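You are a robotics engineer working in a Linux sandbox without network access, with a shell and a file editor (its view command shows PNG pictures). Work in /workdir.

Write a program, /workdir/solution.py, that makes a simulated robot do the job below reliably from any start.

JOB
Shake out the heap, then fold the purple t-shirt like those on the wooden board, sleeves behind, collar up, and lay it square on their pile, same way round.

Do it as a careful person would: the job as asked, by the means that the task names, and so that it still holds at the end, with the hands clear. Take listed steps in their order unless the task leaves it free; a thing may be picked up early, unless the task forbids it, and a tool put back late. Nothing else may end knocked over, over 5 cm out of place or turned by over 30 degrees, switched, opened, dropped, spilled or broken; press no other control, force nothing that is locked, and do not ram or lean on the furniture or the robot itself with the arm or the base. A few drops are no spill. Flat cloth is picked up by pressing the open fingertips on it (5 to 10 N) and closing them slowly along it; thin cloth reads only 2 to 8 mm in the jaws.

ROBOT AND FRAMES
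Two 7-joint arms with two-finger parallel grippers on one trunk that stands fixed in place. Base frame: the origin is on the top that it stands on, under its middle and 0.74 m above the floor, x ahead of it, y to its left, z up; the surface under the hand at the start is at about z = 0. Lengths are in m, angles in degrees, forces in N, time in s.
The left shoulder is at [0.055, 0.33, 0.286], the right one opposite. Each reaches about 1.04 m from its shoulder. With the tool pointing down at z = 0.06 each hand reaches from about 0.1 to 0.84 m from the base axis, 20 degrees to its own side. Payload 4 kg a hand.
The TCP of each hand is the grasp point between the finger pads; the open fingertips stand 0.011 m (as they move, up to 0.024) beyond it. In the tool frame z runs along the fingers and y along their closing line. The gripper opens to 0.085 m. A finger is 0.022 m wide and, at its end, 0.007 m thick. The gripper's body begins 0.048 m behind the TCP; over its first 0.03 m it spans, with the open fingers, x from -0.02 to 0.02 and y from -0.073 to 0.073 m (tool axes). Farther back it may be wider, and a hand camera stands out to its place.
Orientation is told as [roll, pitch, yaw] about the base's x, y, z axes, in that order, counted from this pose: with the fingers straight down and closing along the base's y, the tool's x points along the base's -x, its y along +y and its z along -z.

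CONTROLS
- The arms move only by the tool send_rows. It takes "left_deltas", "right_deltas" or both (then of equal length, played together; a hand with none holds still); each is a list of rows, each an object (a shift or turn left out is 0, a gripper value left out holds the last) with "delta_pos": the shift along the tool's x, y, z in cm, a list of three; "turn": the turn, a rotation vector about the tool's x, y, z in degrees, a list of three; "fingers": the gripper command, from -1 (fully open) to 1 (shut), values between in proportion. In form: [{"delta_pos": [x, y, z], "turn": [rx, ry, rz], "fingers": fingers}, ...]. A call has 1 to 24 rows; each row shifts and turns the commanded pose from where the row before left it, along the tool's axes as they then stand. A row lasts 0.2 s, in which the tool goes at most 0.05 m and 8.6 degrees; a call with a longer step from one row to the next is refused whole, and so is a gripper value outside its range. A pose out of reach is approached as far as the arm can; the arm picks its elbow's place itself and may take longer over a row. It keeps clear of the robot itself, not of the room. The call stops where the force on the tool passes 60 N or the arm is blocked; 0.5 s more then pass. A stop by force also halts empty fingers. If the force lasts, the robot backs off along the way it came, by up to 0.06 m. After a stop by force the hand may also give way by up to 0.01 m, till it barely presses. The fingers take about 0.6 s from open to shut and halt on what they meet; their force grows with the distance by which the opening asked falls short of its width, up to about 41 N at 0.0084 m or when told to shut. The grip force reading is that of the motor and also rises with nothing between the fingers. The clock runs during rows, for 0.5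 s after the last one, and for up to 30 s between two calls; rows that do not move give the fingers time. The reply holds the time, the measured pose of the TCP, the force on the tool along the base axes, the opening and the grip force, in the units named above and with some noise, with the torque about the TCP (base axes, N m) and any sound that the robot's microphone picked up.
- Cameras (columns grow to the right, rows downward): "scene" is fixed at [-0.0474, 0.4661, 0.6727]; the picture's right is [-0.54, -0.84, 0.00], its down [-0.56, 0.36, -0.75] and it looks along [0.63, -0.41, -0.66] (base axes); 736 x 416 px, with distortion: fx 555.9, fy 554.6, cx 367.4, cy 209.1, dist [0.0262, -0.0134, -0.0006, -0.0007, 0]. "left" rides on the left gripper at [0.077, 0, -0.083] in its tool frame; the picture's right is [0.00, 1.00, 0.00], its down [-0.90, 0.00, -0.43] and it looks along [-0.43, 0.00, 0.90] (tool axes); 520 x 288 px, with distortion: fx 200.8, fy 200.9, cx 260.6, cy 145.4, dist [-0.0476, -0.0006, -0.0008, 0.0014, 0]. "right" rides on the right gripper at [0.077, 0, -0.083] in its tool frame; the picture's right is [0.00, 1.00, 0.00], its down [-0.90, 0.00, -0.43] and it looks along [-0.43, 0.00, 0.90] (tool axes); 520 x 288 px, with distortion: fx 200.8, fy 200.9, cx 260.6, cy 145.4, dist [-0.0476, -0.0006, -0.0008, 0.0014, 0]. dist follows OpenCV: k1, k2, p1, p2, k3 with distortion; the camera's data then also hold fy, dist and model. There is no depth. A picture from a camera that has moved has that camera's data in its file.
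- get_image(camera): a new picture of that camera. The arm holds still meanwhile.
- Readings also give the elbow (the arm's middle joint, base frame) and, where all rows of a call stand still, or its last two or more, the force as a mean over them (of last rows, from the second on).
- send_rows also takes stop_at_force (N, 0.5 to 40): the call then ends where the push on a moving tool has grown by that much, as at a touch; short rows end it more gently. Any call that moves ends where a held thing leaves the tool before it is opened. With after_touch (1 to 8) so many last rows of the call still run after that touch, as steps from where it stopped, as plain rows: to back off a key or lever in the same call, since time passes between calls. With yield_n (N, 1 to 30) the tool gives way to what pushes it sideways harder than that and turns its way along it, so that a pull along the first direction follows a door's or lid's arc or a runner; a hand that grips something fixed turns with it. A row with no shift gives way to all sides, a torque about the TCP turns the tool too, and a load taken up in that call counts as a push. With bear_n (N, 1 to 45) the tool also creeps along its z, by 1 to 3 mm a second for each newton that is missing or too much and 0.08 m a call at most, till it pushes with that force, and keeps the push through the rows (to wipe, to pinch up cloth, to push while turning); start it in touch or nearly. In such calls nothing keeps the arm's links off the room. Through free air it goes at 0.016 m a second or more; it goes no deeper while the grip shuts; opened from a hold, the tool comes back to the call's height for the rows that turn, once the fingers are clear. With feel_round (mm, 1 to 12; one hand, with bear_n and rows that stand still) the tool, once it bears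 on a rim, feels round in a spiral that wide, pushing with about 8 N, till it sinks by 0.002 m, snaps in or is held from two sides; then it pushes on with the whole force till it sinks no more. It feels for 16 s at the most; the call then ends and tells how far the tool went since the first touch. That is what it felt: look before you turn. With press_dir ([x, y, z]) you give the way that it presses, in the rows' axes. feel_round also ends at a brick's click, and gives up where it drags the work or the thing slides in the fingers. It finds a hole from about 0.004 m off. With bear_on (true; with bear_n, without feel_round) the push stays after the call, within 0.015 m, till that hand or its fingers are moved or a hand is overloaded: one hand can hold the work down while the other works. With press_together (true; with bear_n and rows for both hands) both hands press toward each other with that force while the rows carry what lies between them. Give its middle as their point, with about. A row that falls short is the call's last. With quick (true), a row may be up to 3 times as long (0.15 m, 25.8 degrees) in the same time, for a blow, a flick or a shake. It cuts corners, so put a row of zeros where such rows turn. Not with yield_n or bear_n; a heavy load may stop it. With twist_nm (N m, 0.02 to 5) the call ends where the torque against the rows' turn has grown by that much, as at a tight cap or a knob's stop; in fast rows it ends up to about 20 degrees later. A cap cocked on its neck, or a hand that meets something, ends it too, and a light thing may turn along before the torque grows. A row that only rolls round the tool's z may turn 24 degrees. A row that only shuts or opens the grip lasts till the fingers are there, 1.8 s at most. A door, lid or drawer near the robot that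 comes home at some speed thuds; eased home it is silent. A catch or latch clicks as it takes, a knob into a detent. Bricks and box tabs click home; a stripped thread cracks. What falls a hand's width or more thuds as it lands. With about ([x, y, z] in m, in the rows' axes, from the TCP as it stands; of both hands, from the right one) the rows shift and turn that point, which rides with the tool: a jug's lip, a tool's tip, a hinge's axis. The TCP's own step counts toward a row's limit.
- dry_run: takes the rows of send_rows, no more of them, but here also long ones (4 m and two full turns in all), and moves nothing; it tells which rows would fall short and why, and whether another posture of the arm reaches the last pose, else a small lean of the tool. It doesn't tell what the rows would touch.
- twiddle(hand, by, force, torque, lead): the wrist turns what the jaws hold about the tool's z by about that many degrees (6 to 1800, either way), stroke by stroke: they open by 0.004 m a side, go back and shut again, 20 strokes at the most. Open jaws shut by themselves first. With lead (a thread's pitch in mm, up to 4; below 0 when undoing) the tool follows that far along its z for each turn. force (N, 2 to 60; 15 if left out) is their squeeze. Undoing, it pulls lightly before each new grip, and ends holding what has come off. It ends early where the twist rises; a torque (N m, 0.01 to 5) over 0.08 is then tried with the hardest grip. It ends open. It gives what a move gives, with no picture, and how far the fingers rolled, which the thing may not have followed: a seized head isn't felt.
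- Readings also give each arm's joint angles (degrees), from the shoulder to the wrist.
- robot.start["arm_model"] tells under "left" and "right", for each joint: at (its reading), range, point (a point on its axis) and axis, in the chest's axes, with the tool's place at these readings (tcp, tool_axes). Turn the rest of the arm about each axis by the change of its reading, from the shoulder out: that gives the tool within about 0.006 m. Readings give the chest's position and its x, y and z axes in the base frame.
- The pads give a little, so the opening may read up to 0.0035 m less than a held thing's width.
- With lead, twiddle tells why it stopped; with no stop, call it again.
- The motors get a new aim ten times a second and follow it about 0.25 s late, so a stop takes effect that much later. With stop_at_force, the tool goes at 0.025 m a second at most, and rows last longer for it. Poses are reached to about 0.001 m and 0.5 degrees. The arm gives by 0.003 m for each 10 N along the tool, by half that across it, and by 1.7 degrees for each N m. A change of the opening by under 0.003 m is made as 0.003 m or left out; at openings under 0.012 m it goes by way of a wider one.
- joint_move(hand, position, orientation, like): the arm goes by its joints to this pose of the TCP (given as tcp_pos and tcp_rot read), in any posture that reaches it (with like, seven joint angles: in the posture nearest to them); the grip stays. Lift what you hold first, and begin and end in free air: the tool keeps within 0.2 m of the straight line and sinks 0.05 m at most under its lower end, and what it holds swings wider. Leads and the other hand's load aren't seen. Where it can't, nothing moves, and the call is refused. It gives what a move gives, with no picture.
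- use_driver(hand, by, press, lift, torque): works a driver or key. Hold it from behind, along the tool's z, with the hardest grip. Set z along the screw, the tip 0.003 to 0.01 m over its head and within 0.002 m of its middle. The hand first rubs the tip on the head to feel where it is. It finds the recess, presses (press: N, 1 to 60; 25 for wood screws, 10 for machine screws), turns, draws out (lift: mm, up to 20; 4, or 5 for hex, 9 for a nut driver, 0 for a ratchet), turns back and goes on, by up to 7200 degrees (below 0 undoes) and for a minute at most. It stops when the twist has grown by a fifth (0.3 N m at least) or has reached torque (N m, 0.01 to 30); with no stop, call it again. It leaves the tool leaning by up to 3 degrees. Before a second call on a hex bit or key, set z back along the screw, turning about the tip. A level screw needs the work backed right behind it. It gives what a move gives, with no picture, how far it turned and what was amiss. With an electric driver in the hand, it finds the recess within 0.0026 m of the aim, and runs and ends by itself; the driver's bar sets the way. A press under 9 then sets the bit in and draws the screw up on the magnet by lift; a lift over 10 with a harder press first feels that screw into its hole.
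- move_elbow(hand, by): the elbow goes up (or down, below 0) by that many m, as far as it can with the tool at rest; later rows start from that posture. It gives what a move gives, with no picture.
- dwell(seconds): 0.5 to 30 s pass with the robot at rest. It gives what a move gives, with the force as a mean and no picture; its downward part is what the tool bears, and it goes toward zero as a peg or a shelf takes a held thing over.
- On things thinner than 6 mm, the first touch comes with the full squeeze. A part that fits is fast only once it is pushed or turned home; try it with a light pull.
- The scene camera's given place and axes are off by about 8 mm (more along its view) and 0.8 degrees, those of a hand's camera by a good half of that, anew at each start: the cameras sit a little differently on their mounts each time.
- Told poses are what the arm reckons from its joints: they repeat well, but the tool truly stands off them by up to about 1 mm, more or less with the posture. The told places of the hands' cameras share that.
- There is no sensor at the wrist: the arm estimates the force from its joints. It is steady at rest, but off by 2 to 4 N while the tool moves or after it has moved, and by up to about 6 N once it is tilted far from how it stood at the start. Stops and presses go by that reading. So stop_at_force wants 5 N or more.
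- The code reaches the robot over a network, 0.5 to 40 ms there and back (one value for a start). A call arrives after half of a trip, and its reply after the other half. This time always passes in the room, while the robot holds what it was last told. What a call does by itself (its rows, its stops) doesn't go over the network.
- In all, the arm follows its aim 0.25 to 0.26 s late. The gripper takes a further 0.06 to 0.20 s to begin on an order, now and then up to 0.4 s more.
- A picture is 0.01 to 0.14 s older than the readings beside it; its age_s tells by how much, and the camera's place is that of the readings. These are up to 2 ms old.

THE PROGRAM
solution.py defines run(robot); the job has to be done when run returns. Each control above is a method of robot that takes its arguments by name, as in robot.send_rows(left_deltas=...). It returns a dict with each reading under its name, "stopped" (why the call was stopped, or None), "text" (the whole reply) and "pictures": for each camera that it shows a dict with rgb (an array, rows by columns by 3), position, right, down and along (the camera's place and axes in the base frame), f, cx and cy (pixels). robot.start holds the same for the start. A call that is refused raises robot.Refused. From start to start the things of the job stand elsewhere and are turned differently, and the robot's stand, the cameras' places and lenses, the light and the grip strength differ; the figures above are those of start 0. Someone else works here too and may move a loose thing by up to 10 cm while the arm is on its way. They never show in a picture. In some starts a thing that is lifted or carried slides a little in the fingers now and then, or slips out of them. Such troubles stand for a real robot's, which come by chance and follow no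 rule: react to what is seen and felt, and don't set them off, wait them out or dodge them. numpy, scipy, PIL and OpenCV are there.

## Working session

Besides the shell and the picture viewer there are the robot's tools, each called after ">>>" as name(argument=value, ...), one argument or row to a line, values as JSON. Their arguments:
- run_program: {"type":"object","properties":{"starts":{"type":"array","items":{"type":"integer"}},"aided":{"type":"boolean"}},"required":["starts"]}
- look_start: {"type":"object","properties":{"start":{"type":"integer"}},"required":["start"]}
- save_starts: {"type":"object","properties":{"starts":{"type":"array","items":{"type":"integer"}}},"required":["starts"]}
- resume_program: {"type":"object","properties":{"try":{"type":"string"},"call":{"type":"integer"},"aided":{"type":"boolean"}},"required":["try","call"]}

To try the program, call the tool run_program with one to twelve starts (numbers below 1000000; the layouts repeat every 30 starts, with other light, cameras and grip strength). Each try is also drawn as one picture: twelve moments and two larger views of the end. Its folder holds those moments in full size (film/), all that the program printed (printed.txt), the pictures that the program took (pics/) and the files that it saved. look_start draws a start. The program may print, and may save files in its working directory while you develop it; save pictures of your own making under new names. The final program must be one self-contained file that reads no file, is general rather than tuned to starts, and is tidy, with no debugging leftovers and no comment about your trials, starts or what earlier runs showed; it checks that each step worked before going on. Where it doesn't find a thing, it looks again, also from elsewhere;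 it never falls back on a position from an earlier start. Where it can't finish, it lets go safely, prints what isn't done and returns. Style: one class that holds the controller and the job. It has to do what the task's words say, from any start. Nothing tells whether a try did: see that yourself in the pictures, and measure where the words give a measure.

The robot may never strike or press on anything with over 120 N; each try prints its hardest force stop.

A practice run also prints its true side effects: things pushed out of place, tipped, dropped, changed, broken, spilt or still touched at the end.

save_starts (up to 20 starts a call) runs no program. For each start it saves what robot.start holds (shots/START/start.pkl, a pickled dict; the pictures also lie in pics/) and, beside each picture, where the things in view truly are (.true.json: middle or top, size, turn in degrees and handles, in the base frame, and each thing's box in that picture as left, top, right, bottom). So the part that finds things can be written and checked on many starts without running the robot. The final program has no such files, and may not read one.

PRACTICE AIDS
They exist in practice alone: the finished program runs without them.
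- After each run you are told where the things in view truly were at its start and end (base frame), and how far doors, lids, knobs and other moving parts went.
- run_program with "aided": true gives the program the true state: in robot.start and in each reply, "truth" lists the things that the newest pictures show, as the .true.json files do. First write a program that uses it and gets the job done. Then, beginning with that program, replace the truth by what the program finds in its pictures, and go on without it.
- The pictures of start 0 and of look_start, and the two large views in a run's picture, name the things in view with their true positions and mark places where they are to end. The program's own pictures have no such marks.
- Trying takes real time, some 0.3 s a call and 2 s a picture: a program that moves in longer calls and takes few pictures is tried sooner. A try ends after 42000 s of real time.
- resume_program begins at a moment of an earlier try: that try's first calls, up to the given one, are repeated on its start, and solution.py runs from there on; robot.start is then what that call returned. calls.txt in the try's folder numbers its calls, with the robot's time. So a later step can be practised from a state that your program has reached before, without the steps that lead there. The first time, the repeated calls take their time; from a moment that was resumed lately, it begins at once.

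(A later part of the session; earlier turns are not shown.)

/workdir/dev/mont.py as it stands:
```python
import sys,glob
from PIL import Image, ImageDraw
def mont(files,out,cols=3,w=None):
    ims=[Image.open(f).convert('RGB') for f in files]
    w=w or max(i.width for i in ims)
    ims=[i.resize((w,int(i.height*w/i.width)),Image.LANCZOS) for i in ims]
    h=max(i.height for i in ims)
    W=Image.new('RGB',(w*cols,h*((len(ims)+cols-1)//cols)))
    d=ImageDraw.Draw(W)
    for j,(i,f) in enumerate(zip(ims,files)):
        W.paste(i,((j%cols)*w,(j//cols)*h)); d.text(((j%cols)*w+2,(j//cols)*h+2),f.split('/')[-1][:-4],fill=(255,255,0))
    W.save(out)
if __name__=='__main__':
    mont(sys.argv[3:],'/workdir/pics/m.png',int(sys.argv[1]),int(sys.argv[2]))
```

```bash
cd /workdir; cat src/40_job.py src/90_run.py
```

```text
    # ---------------------------------------------------------------- handling

    def lane(self, x, z):
        """A place on the line along the left wall on which the shirt is folded."""
        return np.array([x, min(self.walls[1] - 0.285, 0.31), z])

    def behind(self):
        """The middle of the table's free part behind the robot."""
        return np.array([-0.04, self.walls[1] - 0.96, 0])

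    @staticmethod
    def holding(p, line, shift=0.02, slack=60.0, lean=0.0, lean_to=45.0):
        """The goal of a hand that holds cloth whose plane has the azimuth line."""
        return Goal(np.array(p, float), down(line, lean, lean_to), shift, slack, slack, slack, p[2])

    def spread(self, ahead, span, z, shift=0.012):
        """The goals of both hands as they hold the shirt across the corner, as wide as there is room."""
        far, middle = (at(self.walls - 0.08, 0) @ toward(a) for a in (45, 135))
        ahead = min(ahead, far - 0.13)
        lefts = np.clip(np.clip(0.8 * middle, -0.05, 0.04) + np.array([span, -span]) / 2,
                        middle - far + ahead, middle + far - ahead)
        return {hand: self.holding(ahead * toward(45) + left * toward(135) + z * UP, 135, shift, 45,
                                   np.interp(z, [0.3, 0.7], [0, 50])) for hand, left in zip(HANDS, lefts)}

    def along_lane(self, span, path):
        """The stages that take an edge, held across the lane, through places (x, z, tolerance)."""
        return [{hand: self.holding(self.lane(x, z) + side * span / 2 * Y, 90, shift, 30 + 30 * z, 70 * z, 0)
                 for hand, side in zip(HANDS, (1, -1))} for x, z, shift in path]

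    def stand_by(self, hand):
        """Take an empty hand to where it waits: the left one beside the mast, the right one in the corner."""
        place, side = {"left": ((-0.35, 0, 0.45), 0), "right": ((0.33, 0.08, 0.4), 90)}[hand]
        self.go({hand: Goal(np.array(place), down(side), 0.04, 45, 25, 25, 0.0, True)}, flips=("left",))

    def look(self, views, **options):
        """The shape in the pictures of hands, each taken from a place with the picture's top toward
        an azimuth, and so that the fingers leave free what lies below."""
        goals = {hand: self.keep(hand) for hand in self.holders}
        for hand, (place, top) in views.items():
            pose = looking(place, place - UP - 0.15 * toward(top), toward(top))
            goals[hand] = Goal(*pose, 0.025, 20, 10, 7, 0.0, True)
        self.go(goals, openings=dict.fromkeys(views, FULL_OPENING))
        return self.shape([self.picture(hand) for hand in views], **options)

    def survey(self, views=WHOLE_VIEW, z=0.003):
        """The shirt in the corner, as seen from above."""
        shape = self.look(views, z=z)
        if shape is None:
            raise Setback("the shirt is not on the table in the corner")
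        return shape

    def take(self, spots, then, shape=None, opening=0.05, spin=10.0):
        """Pinch the cloth at spots (for each hand a place and the azimuth of the pinched ridge), with
        the route planned on through the stages that follow. Spots on a shape get a second, close
        look; the height of those above the table is felt."""
        waiting = {hand: self.keep(hand) for hand in self.holders}
        stages = [{**waiting, **{hand: Goal(p + rise * UP, down(ridge), 0.001, spin, 1, 15 + spin, 0.0, free)
                                 for hand, (p, ridge) in spots.items()}}
                  for rise, free in ((0.09, True), (0.03, False), (0.0, False))]
        self.plan(stages + then, tuple(spots))
        places = {hand: p for hand, (p, _) in spots.items()}
        if shape:
            self.play(1, openings=dict.fromkeys(spots, FULL_OPENING))
            places = {hand: self.seen_close(hand, p, shape) for hand, p in places.items()}
        self.play(1 if shape else 2, openings=dict.fromkeys(spots, opening))
        self.skip()
        self.pinch({hand: self.feel(hand, opening) if p[2] > 0.001 else p for hand, p in places.items()}, opening)
        if not all(self.holds(hand, 2 * THINNEST) for hand in spots):
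            self.draw_back(spots)
            raise Miss("a pinch caught no cloth")
        self.holders |= set(spots)

    @staticmethod
    def insist(step, *arguments):
        """Do a step; where it misses, it looks and tries again."""
        for _ in range(2):
            try:
                return step(*arguments)
            except Miss as miss:
                print("Trying again:", miss)
        return step(*arguments)

    @staticmethod
    def by_side(spots):
        """Two spots dealt out to the hands."""
        return dict(zip(HANDS, sorted(spots, key=lambda spot: spot[0] @ toward(-60))))

    # ---------------------------------------------------------------- shaking out

    def fetch(self, shape):
        """Take the shirt with the left hand from behind the mast into the corner."""
        if shape is None:
            raise Setback("the shirt is nowhere in sight")
        tip, way = self.find_tip(shape, toward(135))
        spot = tip - 0.05 * way
        self.stand_by("left")
        self.take({"left": (spot, 0)}, [{"left": self.holding(p, 0, 0.03, 90, lean, 270)} for p, lean in (
            (spot + 0.25 * UP, 30), ((-0.26, min(spot[1], -0.2), 0.7), 80), ((-0.26, -0.03, 0.72), 80))], spin=30)
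        self.play(speed=0.2, ease=0.4)
        self.put_down()

    def find_shirt(self):
        """The shirt in the corner as the right hand sees it; if it lies elsewhere, it is fetched first."""
        shape = self.look(WHOLE_VIEW)
        if shape is None or shape.cells.mean(0) @ toward(45) < 0.06:
            self.fetch(self.look_behind(self.behind(), purple, PILE_TOP) or shape)
            shape = self.survey()
        middle = np.clip(shape.cells.mean(0)[:2], 0.04, self.walls - 0.15)
        return self.survey({"right": (at(middle, 0.55), 80)})

    def hang_by_tip(self):
        """Lift the shirt by a tip, shake it, and draw it so that its lowest end trails on the table."""
        lift = [self.holding((0.2, 0.26, 0.4), 105, 0.05, 90),
                self.holding((0.15, 0.26, 0.855), 105, 0.012, 60, 80, 105),
                self.holding((0.13, 0.34, 0.885), 105, 0.012, 60, 80, 105)]
        drag = [self.holding(p, 105, 0.015, 60, lean, 100) for p, lean in (
            ((0.05, 0.33, 0.81), 75), ((0.2, 0.28, 0.73), 65), ((0.33, 0.21, 0.65), 60),
            ((0.41, 0.16, 0.58), 55))]
        stages = [{"right": goal} for goal in lift + drag]
        if self.holders:
            self.plan([{"right": self.keep("right")._replace(free=True)}] + stages)
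            self.play(1)
        else:
            shape = self.find_shirt()
            tip, way = self.find_tip(shape, self.sleeve_side)
            stages[0]["right"] = lift[0]._replace(R=down(azimuth(way)))
            self.take({"right": (at(tip - 0.015 * way, 0), azimuth(way))}, stages, shape, 0.06)
        self.play(2)
        self.shake(3)
        self.play(speed=0.22, ease=0.4)

    def spread_by_end(self, way, height, lay):
        """Take the trailing end with the left hand, shake the shirt out between both hands and lay it."""
        shape = self.survey(END_VIEW)
        tip, way = self.find_tip(shape, way)
        if np.linalg.norm(tip - self.aim["right"][0]) < 0.44:
            raise Miss("no far end of the shirt trails on the table")
        lift = [self.spread(0.26, 0.54, 0.4, 0.04), self.spread(0.25, 0.59, height + 0.015),
                self.spread(0.175, 0.59, height - 0.015)]
        self.take({"left": (at(tip - 0.014 * way, 0), azimuth(way))}, lift + lay, shape, spin=20)
        self.play(2)
        self.shake(2)
        self.play(speed=0.22, ease=0.4)
        self.let_go(["left"])

    def shake_out(self):
        """From a heap to the shirt laid down by both sleeves, its hem in the open.

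        Hung by a sleeve, the far corner of the hem is lowest; hung by these two, the other sleeve.
        """
        side = min(self.walls[1] - 0.08, 0.5)
        by_corner = [self.spread(0.15, 0.6, 0.58)] + [
            {"left": self.holding((x, side, z), line, 0.02, 60, 30, line - 90),
             "right": self.holding((right_x, side - span, right_z), line, 0.03, 60, 30, line - 90)}
            for x, z, right_x, span, right_z, line in ((0.08, 0.5, 0.38, 0.42, 0.52, 125),
                                                       (0.25, 0.37, 0.41, 0.45, 0.44, 110),
                                                       (self.walls[0] - 0.12, 0.16, 0.42, 0.42, 0.36, 95))]
        room = np.clip(0.7 * (self.walls.sum() - 0.98), 0, 0.05)
        by_sleeves = [self.spread(ahead + room, span, z) for ahead, span, z in (
            (0.19, 0.58, 0.55), (0.28, 0.58, 0.44), (0.37, 0.55, 0.33), (0.46, 0.45, 0.21), (0.52, 0.4, 0.1))]
        for _ in range(3):
            self.insist(self.hang_by_tip)
            self.insist(self.spread_by_end, toward(155), 0.64, by_corner)
            try:
                self.insist(self.spread_by_end, toward(190), 0.66, by_sleeves)
            except Miss as miss:
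                print("Shaking again:", miss)
                continue
            shape = self.survey(HEM_VIEW)
            if self.find_hem(shape):
                self.let_go(["right"])
                self.sleeve_side = toward(-20)
                if self.find_print(shape, X):
                    self.sleeve_side = toward(110)
                    raise Setback("the shirt lies the wrong way round")
                return
        raise Setback("the hem does not lie open")

    # ---------------------------------------------------------------- folding

    def lay_by_hem(self):
        """Hang the shirt by its hem and lay it face up, its ends tucked so that it fits on the table."""
        shape, wall = self.survey(HEM_VIEW), self.walls[0]
        corners = self.find_hem(shape)
        if corners is None:
            raise Miss("the hem does not lie open")
        spots = self.by_side([(at(p - 0.02 * way, 0), azimuth(way) + 90) for p, way in corners])
        span = np.clip(np.linalg.norm(spots["left"][0] - spots["right"][0]), 0.425, 0.44)
        lay = self.along_lane(span, [
            (0.23, 0.745, 0.015), (0.16, 0.715, 0.015), (wall - 0.2, 0.7, 0.015), (wall - 0.12, 0.635, 0.01),
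            (wall - 0.04, 0.55, 0.005), (wall - 0.04, 0.505, 0.003), (wall - 0.12, 0.465, 0.003),
            (wall - 0.27, 0.33, 0.003), (0.1, 0.685 - wall, 0.012), (0.11, 0.075, 0.014)])
        self.take(spots, [self.spread(0.26, 0.9 * span, 0.4, 0.04)] + lay, shape, spin=30)
        self.sleeve_side = None
        self.play(2)
        self.shake(2)
        self.play(4, speed=0.17, ease=0.4)
        self.play(speed=0.2, ease=0.4)
        self.draw_back(HANDS)

    def fold_in_half(self):
        """Lift the shirt along a line below its print, so that the lower part hangs behind, and lay it."""
        wall = self.walls[0]
        shape = self.survey({"left": (self.lane(wall - 0.2, 0.38), 0)}, 0.004)
        chest = self.find_print(shape, X)
        if chest is None:
            raise Setback("the shirt's front is not on top")
        up = unit(X + chest[1])
        middle = chest[0] - (FOLDED_LENGTH - PRINT_DEPTH - 0.006) * up
        ends = [self.edge(shape, middle, way) - 0.028 * way for way in (left_of(up), -left_of(up))]
        span, end = np.linalg.norm(ends[0] - ends[1]), max(wall - 0.43, 0.085)
        if not 0.34 < span < 0.47:
            raise Setback("the shirt does not lie flat")
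        self.take(self.by_side([(p, azimuth(up) + 90) for p in ends]), self.along_lane(span + 0.004, [
            (wall - 0.23, 0.2, 0.01), (wall - 0.24, 0.43, 0.008), (wall - 0.19, 0.45, 0.008),
            (wall - 0.04, 0.41, 0.005), (wall - 0.04, 0.35, 0.003), (wall - 0.075, 0.315, 0.003),
            (wall - 0.085, 0.265, 0.003), (end + 0.06, 0.06, 0.003), (end, 0.02, 0.003)]), shape, 0.05, 5)
        self.sleeve_side = toward(-60)
        self.play(2)
        self.shake(2)
        self.play(speed=0.17, ease=0.4)
        self.draw_back(HANDS, -0.015 * X)

    def look_behind(self, middle, colour, z):
        """A shape on the pile's side of the table, as the right hand sees it from above a place."""
        return self.look({"right": (at(middle + 0.02 * toward(50), 0.56), 230)}, colour=colour, z=z, area=PILE_SIDE)

    def find_pile(self):
        """The top shirt of the pile, looked at till all of its outline is in sight."""
        middle = self.behind()
        for step in (-0.1 * Y, 0.15 * X, -0.2 * X, 0.2 * Y):
            shape = self.look_behind(middle, pink, PILE_TOP)
            if shape is None:
                middle = middle + step
                continue
            pile = self.measure_packet(shape)
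            if shape.plain.mean() > 0.95 and pile.width > 0.25 and pile.length > 0.32:
                return pile
            middle = pile.middle + 0.3 * step
        raise Setback("the pile is not in plain sight")

    def judge(self, faults, complaint):
        """Give up this round if a fault is over its limit, which is 1 at first and grows with the rounds."""
        if np.abs(faults).max() > self.leeway:
            raise Setback(complaint)

    def measure_half(self, shape):
        """The packet that the half-folded shirt will give, if that will be neat."""
        chest = self.find_print(shape, X)
        if chest is None:
            raise Setback("the shirt's front is not on top")
        a, b = (self.edge(shape, chest[0] + side * FOLDED_WIDTH / 2 * Y, -X) for side in (1, -1))
        inward = -left_of(unit(a - b))
        up, end = unit(inward + chest[1]), (a + b) / 2
        length = ((shape.line - end) @ up).max()
        left, right = (np.linalg.norm(self.edge(shape, end + 0.04 * up, side * left_of(up)) - end - 0.04 * up)
                       for side in (1, -1))
        self.judge([(length - FOLDED_LENGTH) / 0.014, (azimuth(chest[1]) - azimuth(inward)) / 4,
                    (left - right) / 0.04, (left + right - 0.47) / 0.035], "the half fold is not neat")
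        end = chest[0] - ((chest[0] - end) @ up) * up
        return Packet(end + length / 2 * up, up, length, FOLDED_WIDTH)

    def carry(self, start, span, end, up):
        """The stages that take a lifted ridge from start, over the mast, and lay it down along up at end.

        The arms stand on both sides of the mast, so the right hand has to pass over its top. The lay
        goes across the pile and back, which folds the second side under.
        """
        def ridge(middle, line, shift, slack, leans):
            return {hand: Goal(middle + side * span / 2 * toward(line), down(line, lean, line + 90),
                               shift, slack, slack, slack, min(0.5, middle[2]), False, beyond)
                    for hand, side, lean, beyond in zip(HANDS, (-1, 1), leans, (0.025, 0.11))}

        line, across = azimuth(up), left_of(up)
        above = end - 0.06 * across - 0.03 * up + 0.53 * UP
        over = [(start + (0, -0.07, 0.25), 0, 0.01, 25, (0, 0)), (start + (0, -0.09, 0.55), 0, 0.03, 60, (-20, 20)),
                ((0.1, 0.14, 0.66), 30, 0.05, 120, (-45, 60)), ((-0.1, 0.07, 0.86), 45, 0.04, 120, (-75, 85)),
                ((-0.21, -0.01, 0.96), 53, 0.03, 120, (-95, 95)), ((-0.29, -0.09, 0.98), 50, 0.02, 120, (-100, 100)),
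                ((-0.36, -0.17, 0.94), 46, 0.02, 120, (-100, 100)), ((-0.35, -0.26, 0.85), 42, 0.03, 120, (-95, 95)),
                ((above + (-0.35, -0.28, 0.82)) / 2, 20 + line / 2, 0.05, 120, (-75, 60)),
                (above, line + 4, 0.035, 80, (-60, 0))]
        lay = [(end + back * across + z * UP, line + skew, shift, slack, (-slack, 0))
               for back, z, skew, shift, slack in PILE_LAY]
        return [ridge(*stage) for stage in over + lay]

    def fold_onto_pile(self):
        """Lift the shirt along one side's fold line, so that this side hangs behind, and lay it."""
        pile = self.find_pile()
        shape = self.survey({"left": (self.lane(self.walls[0] / 2, 0.53), 0)}, 0.005)
        self.stand_by("right")
        packet = self.measure_half(shape)
        stations = np.array([0.028, SHIRT_LENGTH - packet.length - 0.035]) - packet.length / 2
        ends = packet.middle + (packet.width / 2 - 0.004) * left_of(packet.up) + stations[:, None] * packet.up
        end = pile.middle + (packet.width / 2 - 0.034) * left_of(pile.up) + (stations.mean() + 0.005) * pile.up
        self.take({hand: (p, azimuth(packet.up)) for hand, p in zip(HANDS, ends)},
                  self.carry(ends.mean(0), np.ptp(stations) - 0.002, end, pile.up), None, 0.075, 5)
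        self.play(2, speed=0.18, ease=0.4)
        self.play(8, speed=0.18, spin=40, ease=0.6)
        self.play(3, speed=0.15, ease=0.4)
        self.play(speed=0.15, ease=0.4)
        self.draw_back(HANDS, 0.03 * left_of(pile.up))
        self.stand_by("left")
        return pile

    def inspect(self, pile):
        """Check that the shirt lies on the pile as square and as neat as those below it."""
        shape = self.look_behind(pile.middle, purple, PILE_TOP + 0.006)
        chest = shape and self.find_print(shape, pile.up)
        if not chest:
            raise Setback("the shirt does not lie face up on the pile")
        ways = np.array([toward(azimuth(pile.up) + angle) for angle in (0, 180, 90, 270)])
        edges = np.array([np.percentile([(self.edge(shape, pile.middle + offset * left_of(way), way) - pile.middle) @ way
                                         for offset in np.linspace(-0.11, 0.11, 9)], 70) for way in ways])
        under = self.shape([self.picture("right")], pink, PILE_TOP, PILE_SIDE) or shape
        sticking_out, uncovered = (((s.line - pile.middle) @ ways.T).max(0) - edges for s in (shape, under))
        sizes, to_print = np.array([FOLDED_LENGTH, FOLDED_WIDTH]), edges - ways @ (chest[0] - pile.middle)
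        self.judge(np.r_[(edges - sizes.repeat(2) / 2) / 0.02, (edges[::2] + edges[1::2] - sizes) / (0.016, 0.022),
                         sticking_out / 0.014, max(uncovered.max(), 0) / 0.025,
                         (to_print[0] - PRINT_DEPTH) / 0.025, (to_print[2] - to_print[3]) / 0.04,
                         (azimuth(chest[1]) - azimuth(pile.up)) / 6], "the shirt does not lie neatly on the pile")

    def put_down(self):
        """Let go; what a hand still holds is first drawn into the corner, so that its lowest end trails."""
        held = [hand for hand in HANDS if self.holds(hand)][-1:]
        self.holders = set(held)
        self.let_go([hand for hand in HANDS if hand not in held])
        for hand in held:
            stages = [{hand: self.holding((0.08, 0.3, 0.65), 105, 0.04, 90, 60, 100)._replace(free=True)},
                      {hand: self.holding((0.2, 0.25, 0.42), 105, 0.03, 90)},
                      {hand: self.holding((0.4, 0.15, 0.12), 105, 0.03, 60)}]
            self.sleeve_side = toward(165)
            with suppress(Setback):
                self.insist(self.plan, stages)
                self.play(speed=0.22)
            self.draw_back(held)

    def work(self):
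        for attempt in range(ROUNDS):
            self.leeway = 1 + attempt / 5
            try:
                self.shake_out()
                self.insist(self.lay_by_hem)
                self.insist(self.fold_in_half)
                self.inspect(self.insist(self.fold_onto_pile))
                return print("The shirt lies folded on the pile.")
            except Setback as setback:
                print("Starting over:", setback)
                self.put_down()
        print("Not done: the shirt does not lie neatly folded on the pile.")


def run(robot):
    ShirtFolder(robot).work()
```

```bash
cd /workdir; python3 dev/mont.py 2 780 runs/024_start0/pics/00{3,5,8}_right.png runs/024_start39/pics/00{3,5,8}_right.png; cat dev/j.py dev/dbg.py dev/b.sh dev/e15.py dev/e18.py dev/ed.py dev/sum.sh
```

```text
class Job(Dev):
    def snap(s):
        if not FAKE: s.robot.get_image(camera='scene')
    def shake(s,*a,**k):
        super().shake(*a,**k); s.snap()
    def take(s,spots,*a,**k):
        print('TAKE',{h:(p.round(3).tolist(),round(r)) for h,(p,r) in spots.items()}); super().take(spots,*a,**k)
    def seen_close(s,h,p,sh):
        r=super().seen_close(h,p,sh); print('CLOSE',h,(r-p)[:2]); return r
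    def plan(s,*a,**k):
        super().plan(*a,**k)
        if _os.environ.get('V'):
            for i in np.cumsum(s.route[2])-1: print('     ',s.route[0][i].round().astype(int))
    def play(s,*a,**k):
        super().play(*a,**k)
        if not FAKE and s.holders:
            if s.aim['left'][0][1]<-.1: s.picture('left'); s.picture('right')
            elif k.get('ease'): s.snap()
    def judge(s,faults,c):
        print('HALF' if 'half' in c else 'FINAL',np.round(faults,2)); s.leeway=s.lee(c); super().judge(faults,c)
    def lee(s,c): return s.leeway
    def fetch(s,*a): print('STEP fetch'); return super().fetch(*a)
    def feel(s,*a):
        r=super().feel(*a); print('FELT',r); return r
    def find_print(s,sh,up):
        r=super().find_print(sh,up)
        if r: print('PRINT',r[0],round(azimuth(r[1]),1),'area %.4f'%(len(sh.marks)*CELL**2),np.sqrt(np.abs(np.linalg.eigvalsh(np.cov(sh.marks.T))))[1:].round(4))
        return r
    def find_pile(s):
        r=super().find_pile(); print('PILE',r.middle,azimuth(r.up),r.length,r.width); return r
    def hang_by_tip(s): print('STEP tip'); return super().hang_by_tip()
    def spread_by_end(s,w,*a): print('STEP diag' if w[1]>0 else 'STEP ab'); return super().spread_by_end(w,*a)
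    def lay_by_hem(s): print('STEP hem'); return super().lay_by_hem()
    def fold_in_half(s): print('STEP turn'); return super().fold_in_half()
    def fold_onto_pile(s,*a): print('STEP carry'); return super().fold_onto_pile(*a)
    def inspect(s,*a): print('STEP look'); return super().inspect(*a)
    def put_down(s,*a): print('STEP down'); return super().put_down(*a)
if FAKE:
    class Job(Job):
        def holds(s,h,l=0): return True
        def picture(s,h,reply=None): return super().picture(h,reply) if reply else None
        def shape(s,*a,**k): return Shape((s.to_table@s.robot.truth[0]['centre'])[None],None,np.ones(3),None)
        def seen_close(s,h,p,sh): return p
        def find_tip(s,sh,way=None):
            if way is None: return s.to_table@s.robot.truth[0]['own_corners'][2],toward(-10)
            return (V(.2,.31,0),toward(165)) if way[1]>0 else (V(.19,min(s.walls[1]-.27,.33),0),toward(175))
        def find_hem(s,sh):
            s.hems=getattr(s,'hems',0)+1
            if s.hems<=int(_os.environ.get('NOHEM',0)): return None
            return [(at(g.p,0)+.012*k*toward(225),toward(228-45*k)) for k,g in zip((1,-1),s.spread(.195+np.clip(0.7*(s.walls.sum()-.98),0,.04),.46,0).values())]
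        def find_print(s,sh,up): return None if s.aim['right'][0][2]>.08 and s.aim['right'][0][0]>.3 and not getattr(s,'laid',0) else (s.lane(s.walls[0]-.13,0),X)
        def lay_by_hem(s): super().lay_by_hem(); s.laid=1
        def edge(s,sh,p,w): return p+.235*w
        def measure_half(s,l): return Packet(s.lane(max(s.walls[0]-.43,.085)+.15,0),X,.36,FOLDED_WIDTH)
        def inspect(s,pile):
            print('STEP look'); s.look_behind(pile.middle,purple,0); s.look(WHOLE_VIEW); s.look_behind(s.behind(),purple,0); f=s.find_tip
            s.find_tip=lambda *a:(pile.middle-.18*pile.up+.14*left_of(pile.up),toward(135)); s.holds=lambda h,l=0:h=='left'; s.feel=lambda h,o:s.aim[h][0]-.03*UP
            s.fetch(1); s.survey()
        def measure_packet(s,sh):
            L=layout(s.robot); pc,pa=pile_of(L) if L in _PILES else (V(-.05,s.walls[1]-.96,.047),(L*7)%35-15)
            return Packet(pc,toward(pa),.35,.28)




# ---- dev harness
FAKE=bool(__import__('os').environ.get('FAKE'))
import time as _time, json as _json, pickle as _pickle
np.set_printoptions(precision=3,suppress=True,linewidth=200)
_ARM={'arm_model': {'left': {'at': [-94.68, -24.51, -62.26, 112.91, -21.89, 79.83, -141.24], 'range': [[-175.0, 175.0], [-126.0, 126.0], [-175.0, 175.0], [2.0, 145.0], [-175.0, 175.0], [-117.0, 117.0], [-175.0, 175.0]], 'point': [[0.06, 0.33, -0.1283], [0.0546, 0.3296, 0.0], [0.0554, 0.2421, 0.1915], [0.0659, 0.1502, 0.3806], [0.2293, 0.2738, 0.3415], [0.3107, 0.339, 0.3228], [0.3108, 0.3389, 0.1553]], 'axis': [[0.0, 0.0, -1.0], [-0.9967, -0.0816, 0.0], [0.0338, -0.4134, 0.9099], [-0.5297, 0.7646, 0.3671], [0.7675, 0.6163, -0.1763], [-0.6261, 0.7798, 0.0002], [0.0001, 0.0003, -1.0]], 'slides': [False, False, False, False, False, False, False], 'tcp': [0.3108, 0.3389, 0.0133], 'tool_axes':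 [[-1.0, -0.0001, -0.0001], [-0.0001, 1.0, 0.0003], [0.0001, 0.0003, -1.0]]}, 'right': {'at': [51.75, 26.92, 0.88, 74.52, -0.41, 78.53, 129.1], 'range': [[-175.0, 175.0], [-126.0, 126.0], [-175.0, 175.0], [2.0, 145.0], [-175.0, 175.0], [-117.0, 117.0], [-175.0, 175.0]], 'point': [[0.06, -0.33, -0.1283], [0.0642, -0.3333, 0.0], [0.1282, -0.2625, 0.1876], [0.1822, -0.1837, 0.3752], [0.3061, -0.0211, 0.3338], [0.3715, 0.0595, 0.3127], [0.3714, 0.0597, 0.1453]], 'axis': [[0.0, 0.0, 1.0], [-0.7853, 0.6191, 0.0], [-0.2803, -0.3556, -0.8916], [-0.7768, 0.6297, -0.0069], [-0.6183, -0.7605, 0.1984], [-0.7759, 0.6308, 0.0001], [-0.0002, -0.0004, 1.0]], 'slides': [False, False, False, False, False, False, False], 'tcp': [0.3714, 0.0598, 0.0032], 'tool_axes': [[-1.0, 0.0003, -0.0002], [0.0003, 1.0, 0.0004], [0.0002, 0.0004, -1.0]]}}, 'chest axes': [[1.0, -0.0002, 0.0], [0.0002, 1.0, 0.0], [0.0, 0.0, 1.0]], 'chest position': [0.0, -0.0, 0.286]}
class Rob:
    def __init__(s,r,n0=0):
        s.r=r; s.Refused=r.Refused; s.start=dict(r.start); s.n=n0; s.t0=_time.time(); s.job=None; s.truth=r.start.get('truth'); s.quiet=False
        if 'arm_model' not in s.start or s.start['time_s']>0: s.start.update(_ARM)
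    def __getattr__(s,name):
        def f(**kw):
            L=getattr(s.r,name)(**kw); s.n+=1; j=s.job; T=j.to_table if j else np.eye(3)
            if name=='get_image':
                s.truth=L.get('truth') or s.truth; msg=''
                for t in L.get('truth') or []:
                    if 'own_corners' in t: msg=f"own {(np.array(t['own_corners'])@T.T).round(3).tolist()} neck {(T@t['neck']).round(3)} open {t['lies_open']}"
                print(f"#{s.n} pic {kw['camera']}",msg); return L
            hs=[h for h in HANDS if h+'_deltas' in kw or kw.get('hand')==h]
            ex=' '.join(l for l in L['text'].split('\n') if 'reach' in l or 'sound' in l or 'heard' in l)
            if not s.quiet or ex or L['stopped']: print(f"#{s.n} t{L['time_s']} rt{_time.time()-s.t0:.0f} {name[:4]}",*[f"{h[0]}{T@L[h+'_tcp_pos']} q{np.round(L[h+'_joint angles']).astype(int).tolist()} Fz{L[h+'_wrist_force'][2]} w{L[h+'_grip_width']}" for h in hs],L['stopped'] or '',ex)
            return L
        return f
class Dev(ShirtFolder):
    def __init__(s,robot,walls=None,n0=0):
        s.fixed=walls; r=Rob(robot,n0); super().__init__(r); r.job=s
    def find_corner(s):
        if s.fixed is not None: return turn(45*UP),np.array(s.fixed)
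        T,w=super().find_corner(); print('walls',w,azimuth(T[:,0])); return T,w
    def plan(s,*a,**k):
        t=_time.process_time(); s.tried=[]
        try: return super().plan(*a,**k)
        finally:
            b=min(s.tried,key=lambda r:(max(r[0],r[3]),r[1])); s.flaws=b[2]
            print('  plan flaw %.2f cost %.0f tries %d'%(b[0],b[1],len(s.tried)),f'in {_time.process_time()-t:.1f}s',why(s) if b[0]>.75 else '')
            if b[3]>.67: print('NOTE twisted %.0f'%(b[3]*150))
    def path_terms(s,Q,t):
        r=super().path_terms(Q,t); s.stash=r[1][0],r[0][0]; return r
    def sim(s,h,q,poses):
        q=q[None]
        for p,R in poses:
            for _ in range(2):
                tip,tool,_,J=s.forward(h,q); e=np.hstack([p-tip,np.radians(turn_of(R@tool.transpose(0,2,1)))])
                q=q+np.degrees(np.linalg.pinv(J[0].T)@e[0])
        return q[0]
    def send(s,rows,*a,**k):
        pred={}
        for h,r in rows.items():
            kn=[s.aim[h]]+list(r); pred[h]=s.sim(h,s.joints(h),[(a_[0]+(b[0]-a_[0])*t,turn(turn_of(b[1]@a_[1].T)*t)@a_[1]) for a_,b in zip(kn,kn[1:]) for t in (.25,.5,.75,1)])
        ok=super().send(rows,*a,**k)
        for h in rows:
            d=s.joints(h)-pred[h]
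            if np.abs(d).max()>3: print('  ctrl off',h,d.round())
        return ok
    def refine(s,Q,t,slip=12.):
        r=super().refine(Q,t,slip)
        if slip<12: print('  mended %.2f'%r[2])
        else: s.tried.append((r[2],r[1],s.stash,np.clip(np.abs(r[0][-1,[2,9]]).max()/150,.6,.9)))
        return r
    def true(s):
        t=[t for t in s.robot.truth if 'own_corners' in t][0]
        return np.array(t['own_corners'])@s.to_table.T,s.to_table@t['neck'],s.to_table@t['centre']
V=lambda *a:np.array(a,float)

import sys as _sys, traceback as _tb, os as _os
def run(robot):
    if not _os.environ.get('FAKE'): _sys.stdout=open('log.txt','w',buffering=1)
    try: exp(robot)
    except Exception as e:
        print(''.join(_tb.format_exception(e)[-4:])); _sys.__stdout__.write('ERR %r\n'%e)
_LAY={0.311:0,0.3567:1,0.2557:2,0.2924:3,0.2492:4,0.3289:5,0.4042:6,0.307:7,0.2041:8,0.2354:9,0.2643:10,0.2322:11,0.3621:12,0.2457:13,0.2537:14,0.2822:15,0.2154:16,0.2437:17,0.3123:18,0.2339:19}
def layout(robot): return _LAY[min(_LAY,key=lambda k:abs(k-robot.start['left_tcp_pos'][0]))]
_PILES={0:(-.323,-.239,-115),1:(-.23,-.138,-120),2:(-.381,-.341,-141),5:(-.264,-.25,-141),6:(-.229,-.127,-124),7:(-.307,-.239,-128),8:(-.381,-.271,-125),9:(-.398,-.305,-144),10:(-.334,-.318,-122),17:(-.392,-.324,-134),3:(-.413,-.376,-136)}
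def pile_of(L):
    x,y,a=_PILES[L]; return turn(45*UP)@V(x,y,.047),a+135.
def why(c):
    fl,fa=c.flaws; k=fl[2:].argmax()+2; n=(fa.shape[1]-70)//2
    names=['p']*3+['R']*6+['rwall']*19+['lwall']*19+['post']*19+['table']*18+['self']*10+['lim']*7+['nat']*2+['q6']+['floor']*19+['up']+['sing']*3+['q4']
    names=['L'+x for x in names]+['R'+x for x in names]+['arms']*19+['col']*30+['brush']*20+['span','slope','Ltwy','Ltwz','Rtwy','Rtwz']
    o=np.argsort(-np.abs(fa[k]))[:4]; return f'knot {k//3}/{len(fl)//3} '+' '.join(f'{names[i]}{i-names.index(names[i])}:{fa[k,i]:.1f}' for i in o)
#!/bin/bash
# b.sh            -> final solution ; b.sh dev/eN.py -> dev build
cd /workdir
if [ $# -eq 0 ]; then cat src/*.py > solution.py; else cat src/[0-8]*.py dev/dbg.py "$@" > solution.py; fi
python3 -c "import ast;ast.parse(open('solution.py').read())"


ROUNDS=1
def exp(robot):
    Job(robot).work()


ROUNDS=4
SLACK=list(PILE_LAY); TAUT=PILE_LAY[:3]+[(-.16,.22,-3,.002,45),(-.06,.145,0,.002,30),(-.018,.08,0,.002,25),PILE_LAY[-1]]
class Job(Job):
    laid_n=0
    def lee(s,c): return 2.2 if 'half' in c else (0 if s.laid_n<2 else 99)
    def fold_onto_pile(s):
        taut=(layout(s.robot)+s.laid_n)%2; PILE_LAY[:]=TAUT if taut else SLACK; print('FINAL','taut' if taut else 'slack')
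        r=super().fold_onto_pile(); s.laid_n+=1; return r
    def hang_by_tip(s):
        if s.reading['time_s']>370: raise TimeoutError
        super().hang_by_tip()
def exp(robot):
    try: Job(robot).work()
    except TimeoutError: print('Not done: time')
def sub(f,a,b,n=1):
    s=open(f).read(); assert a in s,(f,a); open(f,'w').write(s.replace(a,b,n))
def cut(f,start,end,new):
    s=open(f).read(); i=s.index(start); j=s.index(end,i) if end else len(s); open(f,'w').write(s[:i]+new+s[j:])
H,P,M,S,J,D='src/00_head.py','src/10_plan.py','src/20_move.py','src/30_see.py','src/40_job.py','dev/j.py'
#!/bin/bash
r=$1; shift; cd /workdir
for s in "$@"; do echo "s$s $(grep -E '^(STEP|Start|Trying|HALF|FINAL|Not|The|Trace)' runs/${r}_start$s/log.txt | sed 's/STEP /|/; s/Trying again:/?/; s/Starting over:/!/; s/; the commanded.*//; s/Not done.*/NOTDONE/; s/The shirt lies.*/DONE/; s/  */ /g' | tr '\n' ' ')"; done
```

View /workdir/pics/m.png

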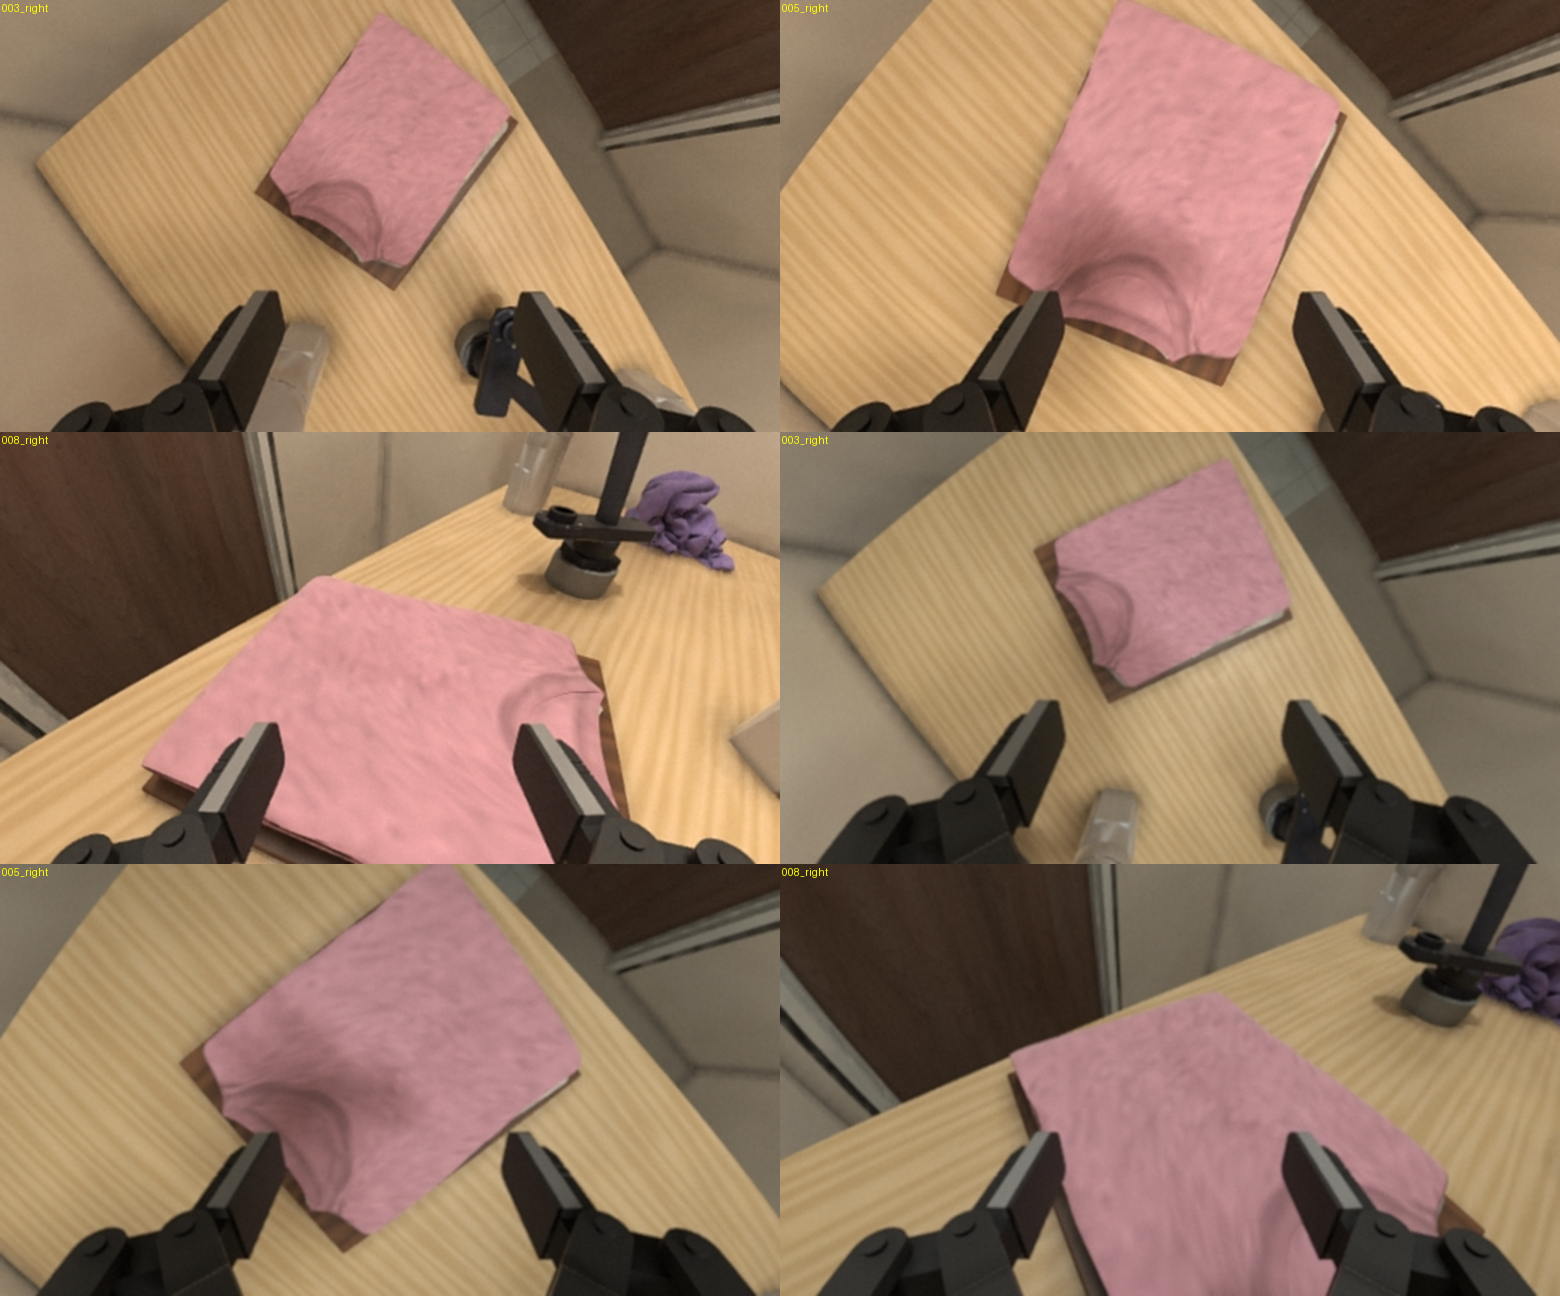

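```bash
cd /workdir; cat dev/fin.py; ls keep; ls runs/023_start33; python3 dev/fin.py 023 33 36 37 38 39 41 42 43 45 47 48 49; cat dev/pl.py dev/gap.py
```

```text
# fin.py RUN S... : final packets in the pile's frame (collar up) with the pile's outline -> pics/t.png
import sys,os,re,subprocess; sys.path.insert(0,'/workdir/dev')
from see import *
run=sys.argv[1]; ims=[]; res=float(os.environ.get('RES',.0013)); n=int(os.environ.get('C',4))
for s in sys.argv[2:]:
    files=[f for f in sorted(glob.glob(f'runs/{run}_start{s}/pics/*.png')) if '/000_' not in f]; step=''; last=None; pf=None; shots=[]
    for l in open(f'runs/{run}_start{s}/log.txt'):
        if l.startswith('STEP'): step=l.split()[1]
        if re.match(r'#\d+ pic',l) and files:
            last=files.pop(0)
            if step=='look' and 'right' in last and pf: shots.append((pf,last)); pf=None
        if l.startswith('PILE'): pf=last
    for pf,f in shots:
        c=job(f); ps=c.shape([pic(pf)],pink,PILE_TOP,PILE_SIDE); pile=c.measure_packet(ps); p=pic(f); sh=c.shape([p],purple,PILE_TOP+.006,PILE_SIDE)
        u,v=pile.up,left_of(pile.up); a,b=np.meshgrid(np.arange(.21,-.21,-res),np.arange(.23,-.24,-res))
        im=np.nan_to_num(sample(p,p['rgb'],at(pile.middle,PILE_TOP+.006)+a[...,None]*v+b[...,None]*u)).astype(np.uint8).copy()
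        px=lambda q:(int((.21-(q-pile.middle)@v)/res),int((.23-(q-pile.middle)@u)/res))
        for q in ps.line[::3]: cv2.circle(im,px(q),0,(255,255,0))
        al,ac=(sh.line-pile.middle)@u,(sh.line-pile.middle)@v
        E=lambda o,w:round(1000*float((c.edge(sh,pile.middle+o,w)-pile.middle)@w))
        ch=c.find_print(sh,u); pr=''
        if ch: pr='print %+.0f %+.0f a%+.1f'%(1000*(ch[0]-pile.middle)@u,1000*(ch[0]-pile.middle)@v,azimuth(ch[1])-azimuth(u))
        print('s%-3s pile %.0fx%.0f'%(s,pile.length*1e3,pile.width*1e3),'L %.0f W %.0f'%(np.ptp(al)*1e3,np.ptp(ac)*1e3),'top',[E(k*v,u) for k in(.115,.075,0,-.075,-.115)],'bot',[E(k*v,-u) for k in(.12,0,-.12)],'lft',[E(k*u,v) for k in(.11,.03,-.06,-.15)],'rgt',[E(k*u,-v) for k in(.11,.03,-.06,-.15)],pr)
        cv2.putText(im,'s'+s,(4,14),0,.5,(255,255,255)); ims.append(im)
ims+=[ims[0]*0]*(-len(ims)%min(n,len(ims)))
Image.fromarray(np.vstack([np.hstack(ims[i:i+n]) for i in range(0,len(ims),n)])).save('/workdir/pics/t.png')
023_start33
023_start36
023_start37
023_start38
023_start39
023_start41
023_start42
023_start43
023_start45
023_start47
023_start48
023_start49
calls.txt
film
film.png
log.txt
pics
printed.txt
solution.py
s33  pile 351x278 L 380 W 300 top [160, 172, 160, 173, 152] bot [186, 192, 203] lft [161, 159, 165, 165] rgt [133, 133, 135, 127] print -85 +12 a-0.4
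s36  pile 346x276 L 379 W 276 top [153, 166, 156, 157, 147] bot [189, 188, 208] lft [145, 145, 140, 142] rgt [127, 130, 129, 129] print -85 +7 a-4.3
s37  pile 349x279 L 365 W 303 top [171, 187, 174, 185, 174] bot [177, 173, 177] lft [146, 144, 145, 151] rgt [134, 141, 134, 152] print -64 +2 a+2.5
s38  pile 349x278 L 369 W 305 top [155, 174, 159, 167, 154] bot [171, 178, 195] lft [142, 137, 138, 143] rgt [139, 142, 145, 158] print -76 +3 a-0.1
s39  pile 355x281 L 365 W 313 top [158, 173, 158, 173, 153] bot [179, 182, 188] lft [161, 160, 157, 148] rgt [150, 149, 148, 148] print -77 +15 a+0.9
s39  pile 353x281 L 372 W 292 top [156, 173, 160, 177, 163] bot [181, 184, 190] lft [141, 139, 133, 132] rgt [151, 151, 148, 138] print -79 -2 a-0.4
s41  pile 349x278 L 352 W 292 top [161, 174, 160, 181, 164] bot [167, 165, 171] lft [155, 155, 156, 157] rgt [131, 133, 131, 133] print -65 +10 a+1.4
s41  pile 349x277 L 374 W 275 top [163, 177, 170, 189, 177] bot [172, 175, 177] lft [139, 137, 134, 138] rgt [133, 134, 134, 121] print -65 -6 a+1.2
s42  pile 353x279 L 389 W 297 top [153, 170, 157, 165, 163] bot [191, 199, 216] lft [141, 143, 145, 152] rgt [137, 142, 144, 142] print -84 +5 a-3.0
s43  pile 350x278 L 362 W 297 top [161, 179, 164, 173, 158] bot [179, 179, 183] lft [143, 138, 137, 137] rgt [151, 149, 147, 140] print -72 +2 a-1.7
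s45  pile 349x277 L 375 W 300 top [155, 167, 151, 171, 156] bot [186, 188, 203] lft [151, 153, 156, 152] rgt [140, 139, 141, 141] print -80 +2 a+0.8
s47  pile 353x282 L 357 W 296 top [164, 177, 168, 180, 164] bot [178, 174, 170] lft [151, 148, 143, 145] rgt [140, 144, 141, 144] print -77 -1 a-0.8
s48  pile 349x277 L 384 W 301 top [151, 168, 152, 168, 152] bot [183, 194, 204] lft [158, 154, 155, 154] rgt [133, 139, 143, 134] print -86 +7 a-3.4
s49  pile 354x282 L 379 W 292 top [160, 175, 161, 175, 157] bot [179, 184, 203] lft [143, 141, 138, 139] rgt [146, 148, 147, 138] print -78 +1 a-1.6
# pl.py RUN START... : list picture files with their step, e.g. used as $(python3 dev/pl.py 019 0 -s hem -c left -n 0)
import sys,glob,re,argparse
a=argparse.ArgumentParser(); a.add_argument('run'); a.add_argument('starts',nargs='+'); a.add_argument('-p',nargs='*',default=[])
a=a.parse_args()
for s in a.starts:
    d=f'runs/{a.run}_start{s}'; files=[f for f in sorted(glob.glob(d+'/pics/*.png')) if '/000_' not in f]; step=''; rows=[]
    for l in open(d+'/log.txt'):
        if l.startswith('STEP'): step=l.split()[1]
        m=re.match(r'#\d+ pic (\w+)',l)
        if m and files: rows.append((step,m[1],files.pop(0)))
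    if not a.p: print(s,' '.join(f"{st}:{f.split('/')[-1][:-4]}" for st,c,f in rows))
    for p in a.p:
        st,c,n=p.split(':'); r=[f for x,y,f in rows if x==st and y.startswith(c)]
        try: print(r[int(n)])
        except IndexError: pass
# gap.py RUN S... : least model gaps (walls, post) at logged postures
import sys,re,os,pickle,types; sys.path.insert(0,'/workdir/dev'); os.environ['FAKE']='1'
from see import *
c=ShirtFolder.__new__(ShirtFolder); c.to_table=T; c.robot=types.SimpleNamespace(start=pickle.load(open('/workdir/shots/0/start.pkl','rb'))); c.arms={h:c.arm_model(h) for h in HANDS}
tr=dict(p=np.zeros((1,3)),R=np.eye(3)[None],p_weight=0,R_weight=0,floor=np.zeros((1,1)),hang=np.zeros((1,1)))
def gaps(h,q,w):
    b=c.arm_terms(h,np.array([q],float),tr)[2]; x,y,z,r=b[0,4:].T
    g={'rwall':w[0]-x-r,'lwall':w[1]-y-r,'post':c.post_gaps(b[:,4:])[0]}
    return {k:(v.min(),int(v.argmin())+4,z[v.argmin()]) for k,v in g.items()}
if __name__=='__main__':
  lim=float(os.environ.get('LIM',.03))
  for s in sys.argv[2:]:
    c.walls=w=np.array(WALLS[int(s)%30]) if int(s)%30 in WALLS else None; step=''
    for l in open(f'runs/{sys.argv[1]}_start{s}/log.txt'):
        if l.startswith('walls') and w is None: c.walls=w=np.array([float(x) for x in re.findall(r'[\d.]+',l)[:2]])
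        if l.startswith('STEP'): step=l.split()[1]
        for m in re.finditer(r' ([lr])\[[^\]]*\] q(\[[^\]]*\])',l):
            h='left' if m[1]=='l' else 'right'; q=eval(m[2])
            for k,(g,i,z) in gaps(h,q,w).items():
                if g<lim or ('(%s hand): the arm was bl'%h in l or h+' hand out of' in l) and g<.06: print('s'+s,step,l.split()[0],h,k,'%.3f ball %d z %.2f'%(g,i,z),q,'STOP' if 'stopped' in l or 'reach' in l else '')
```

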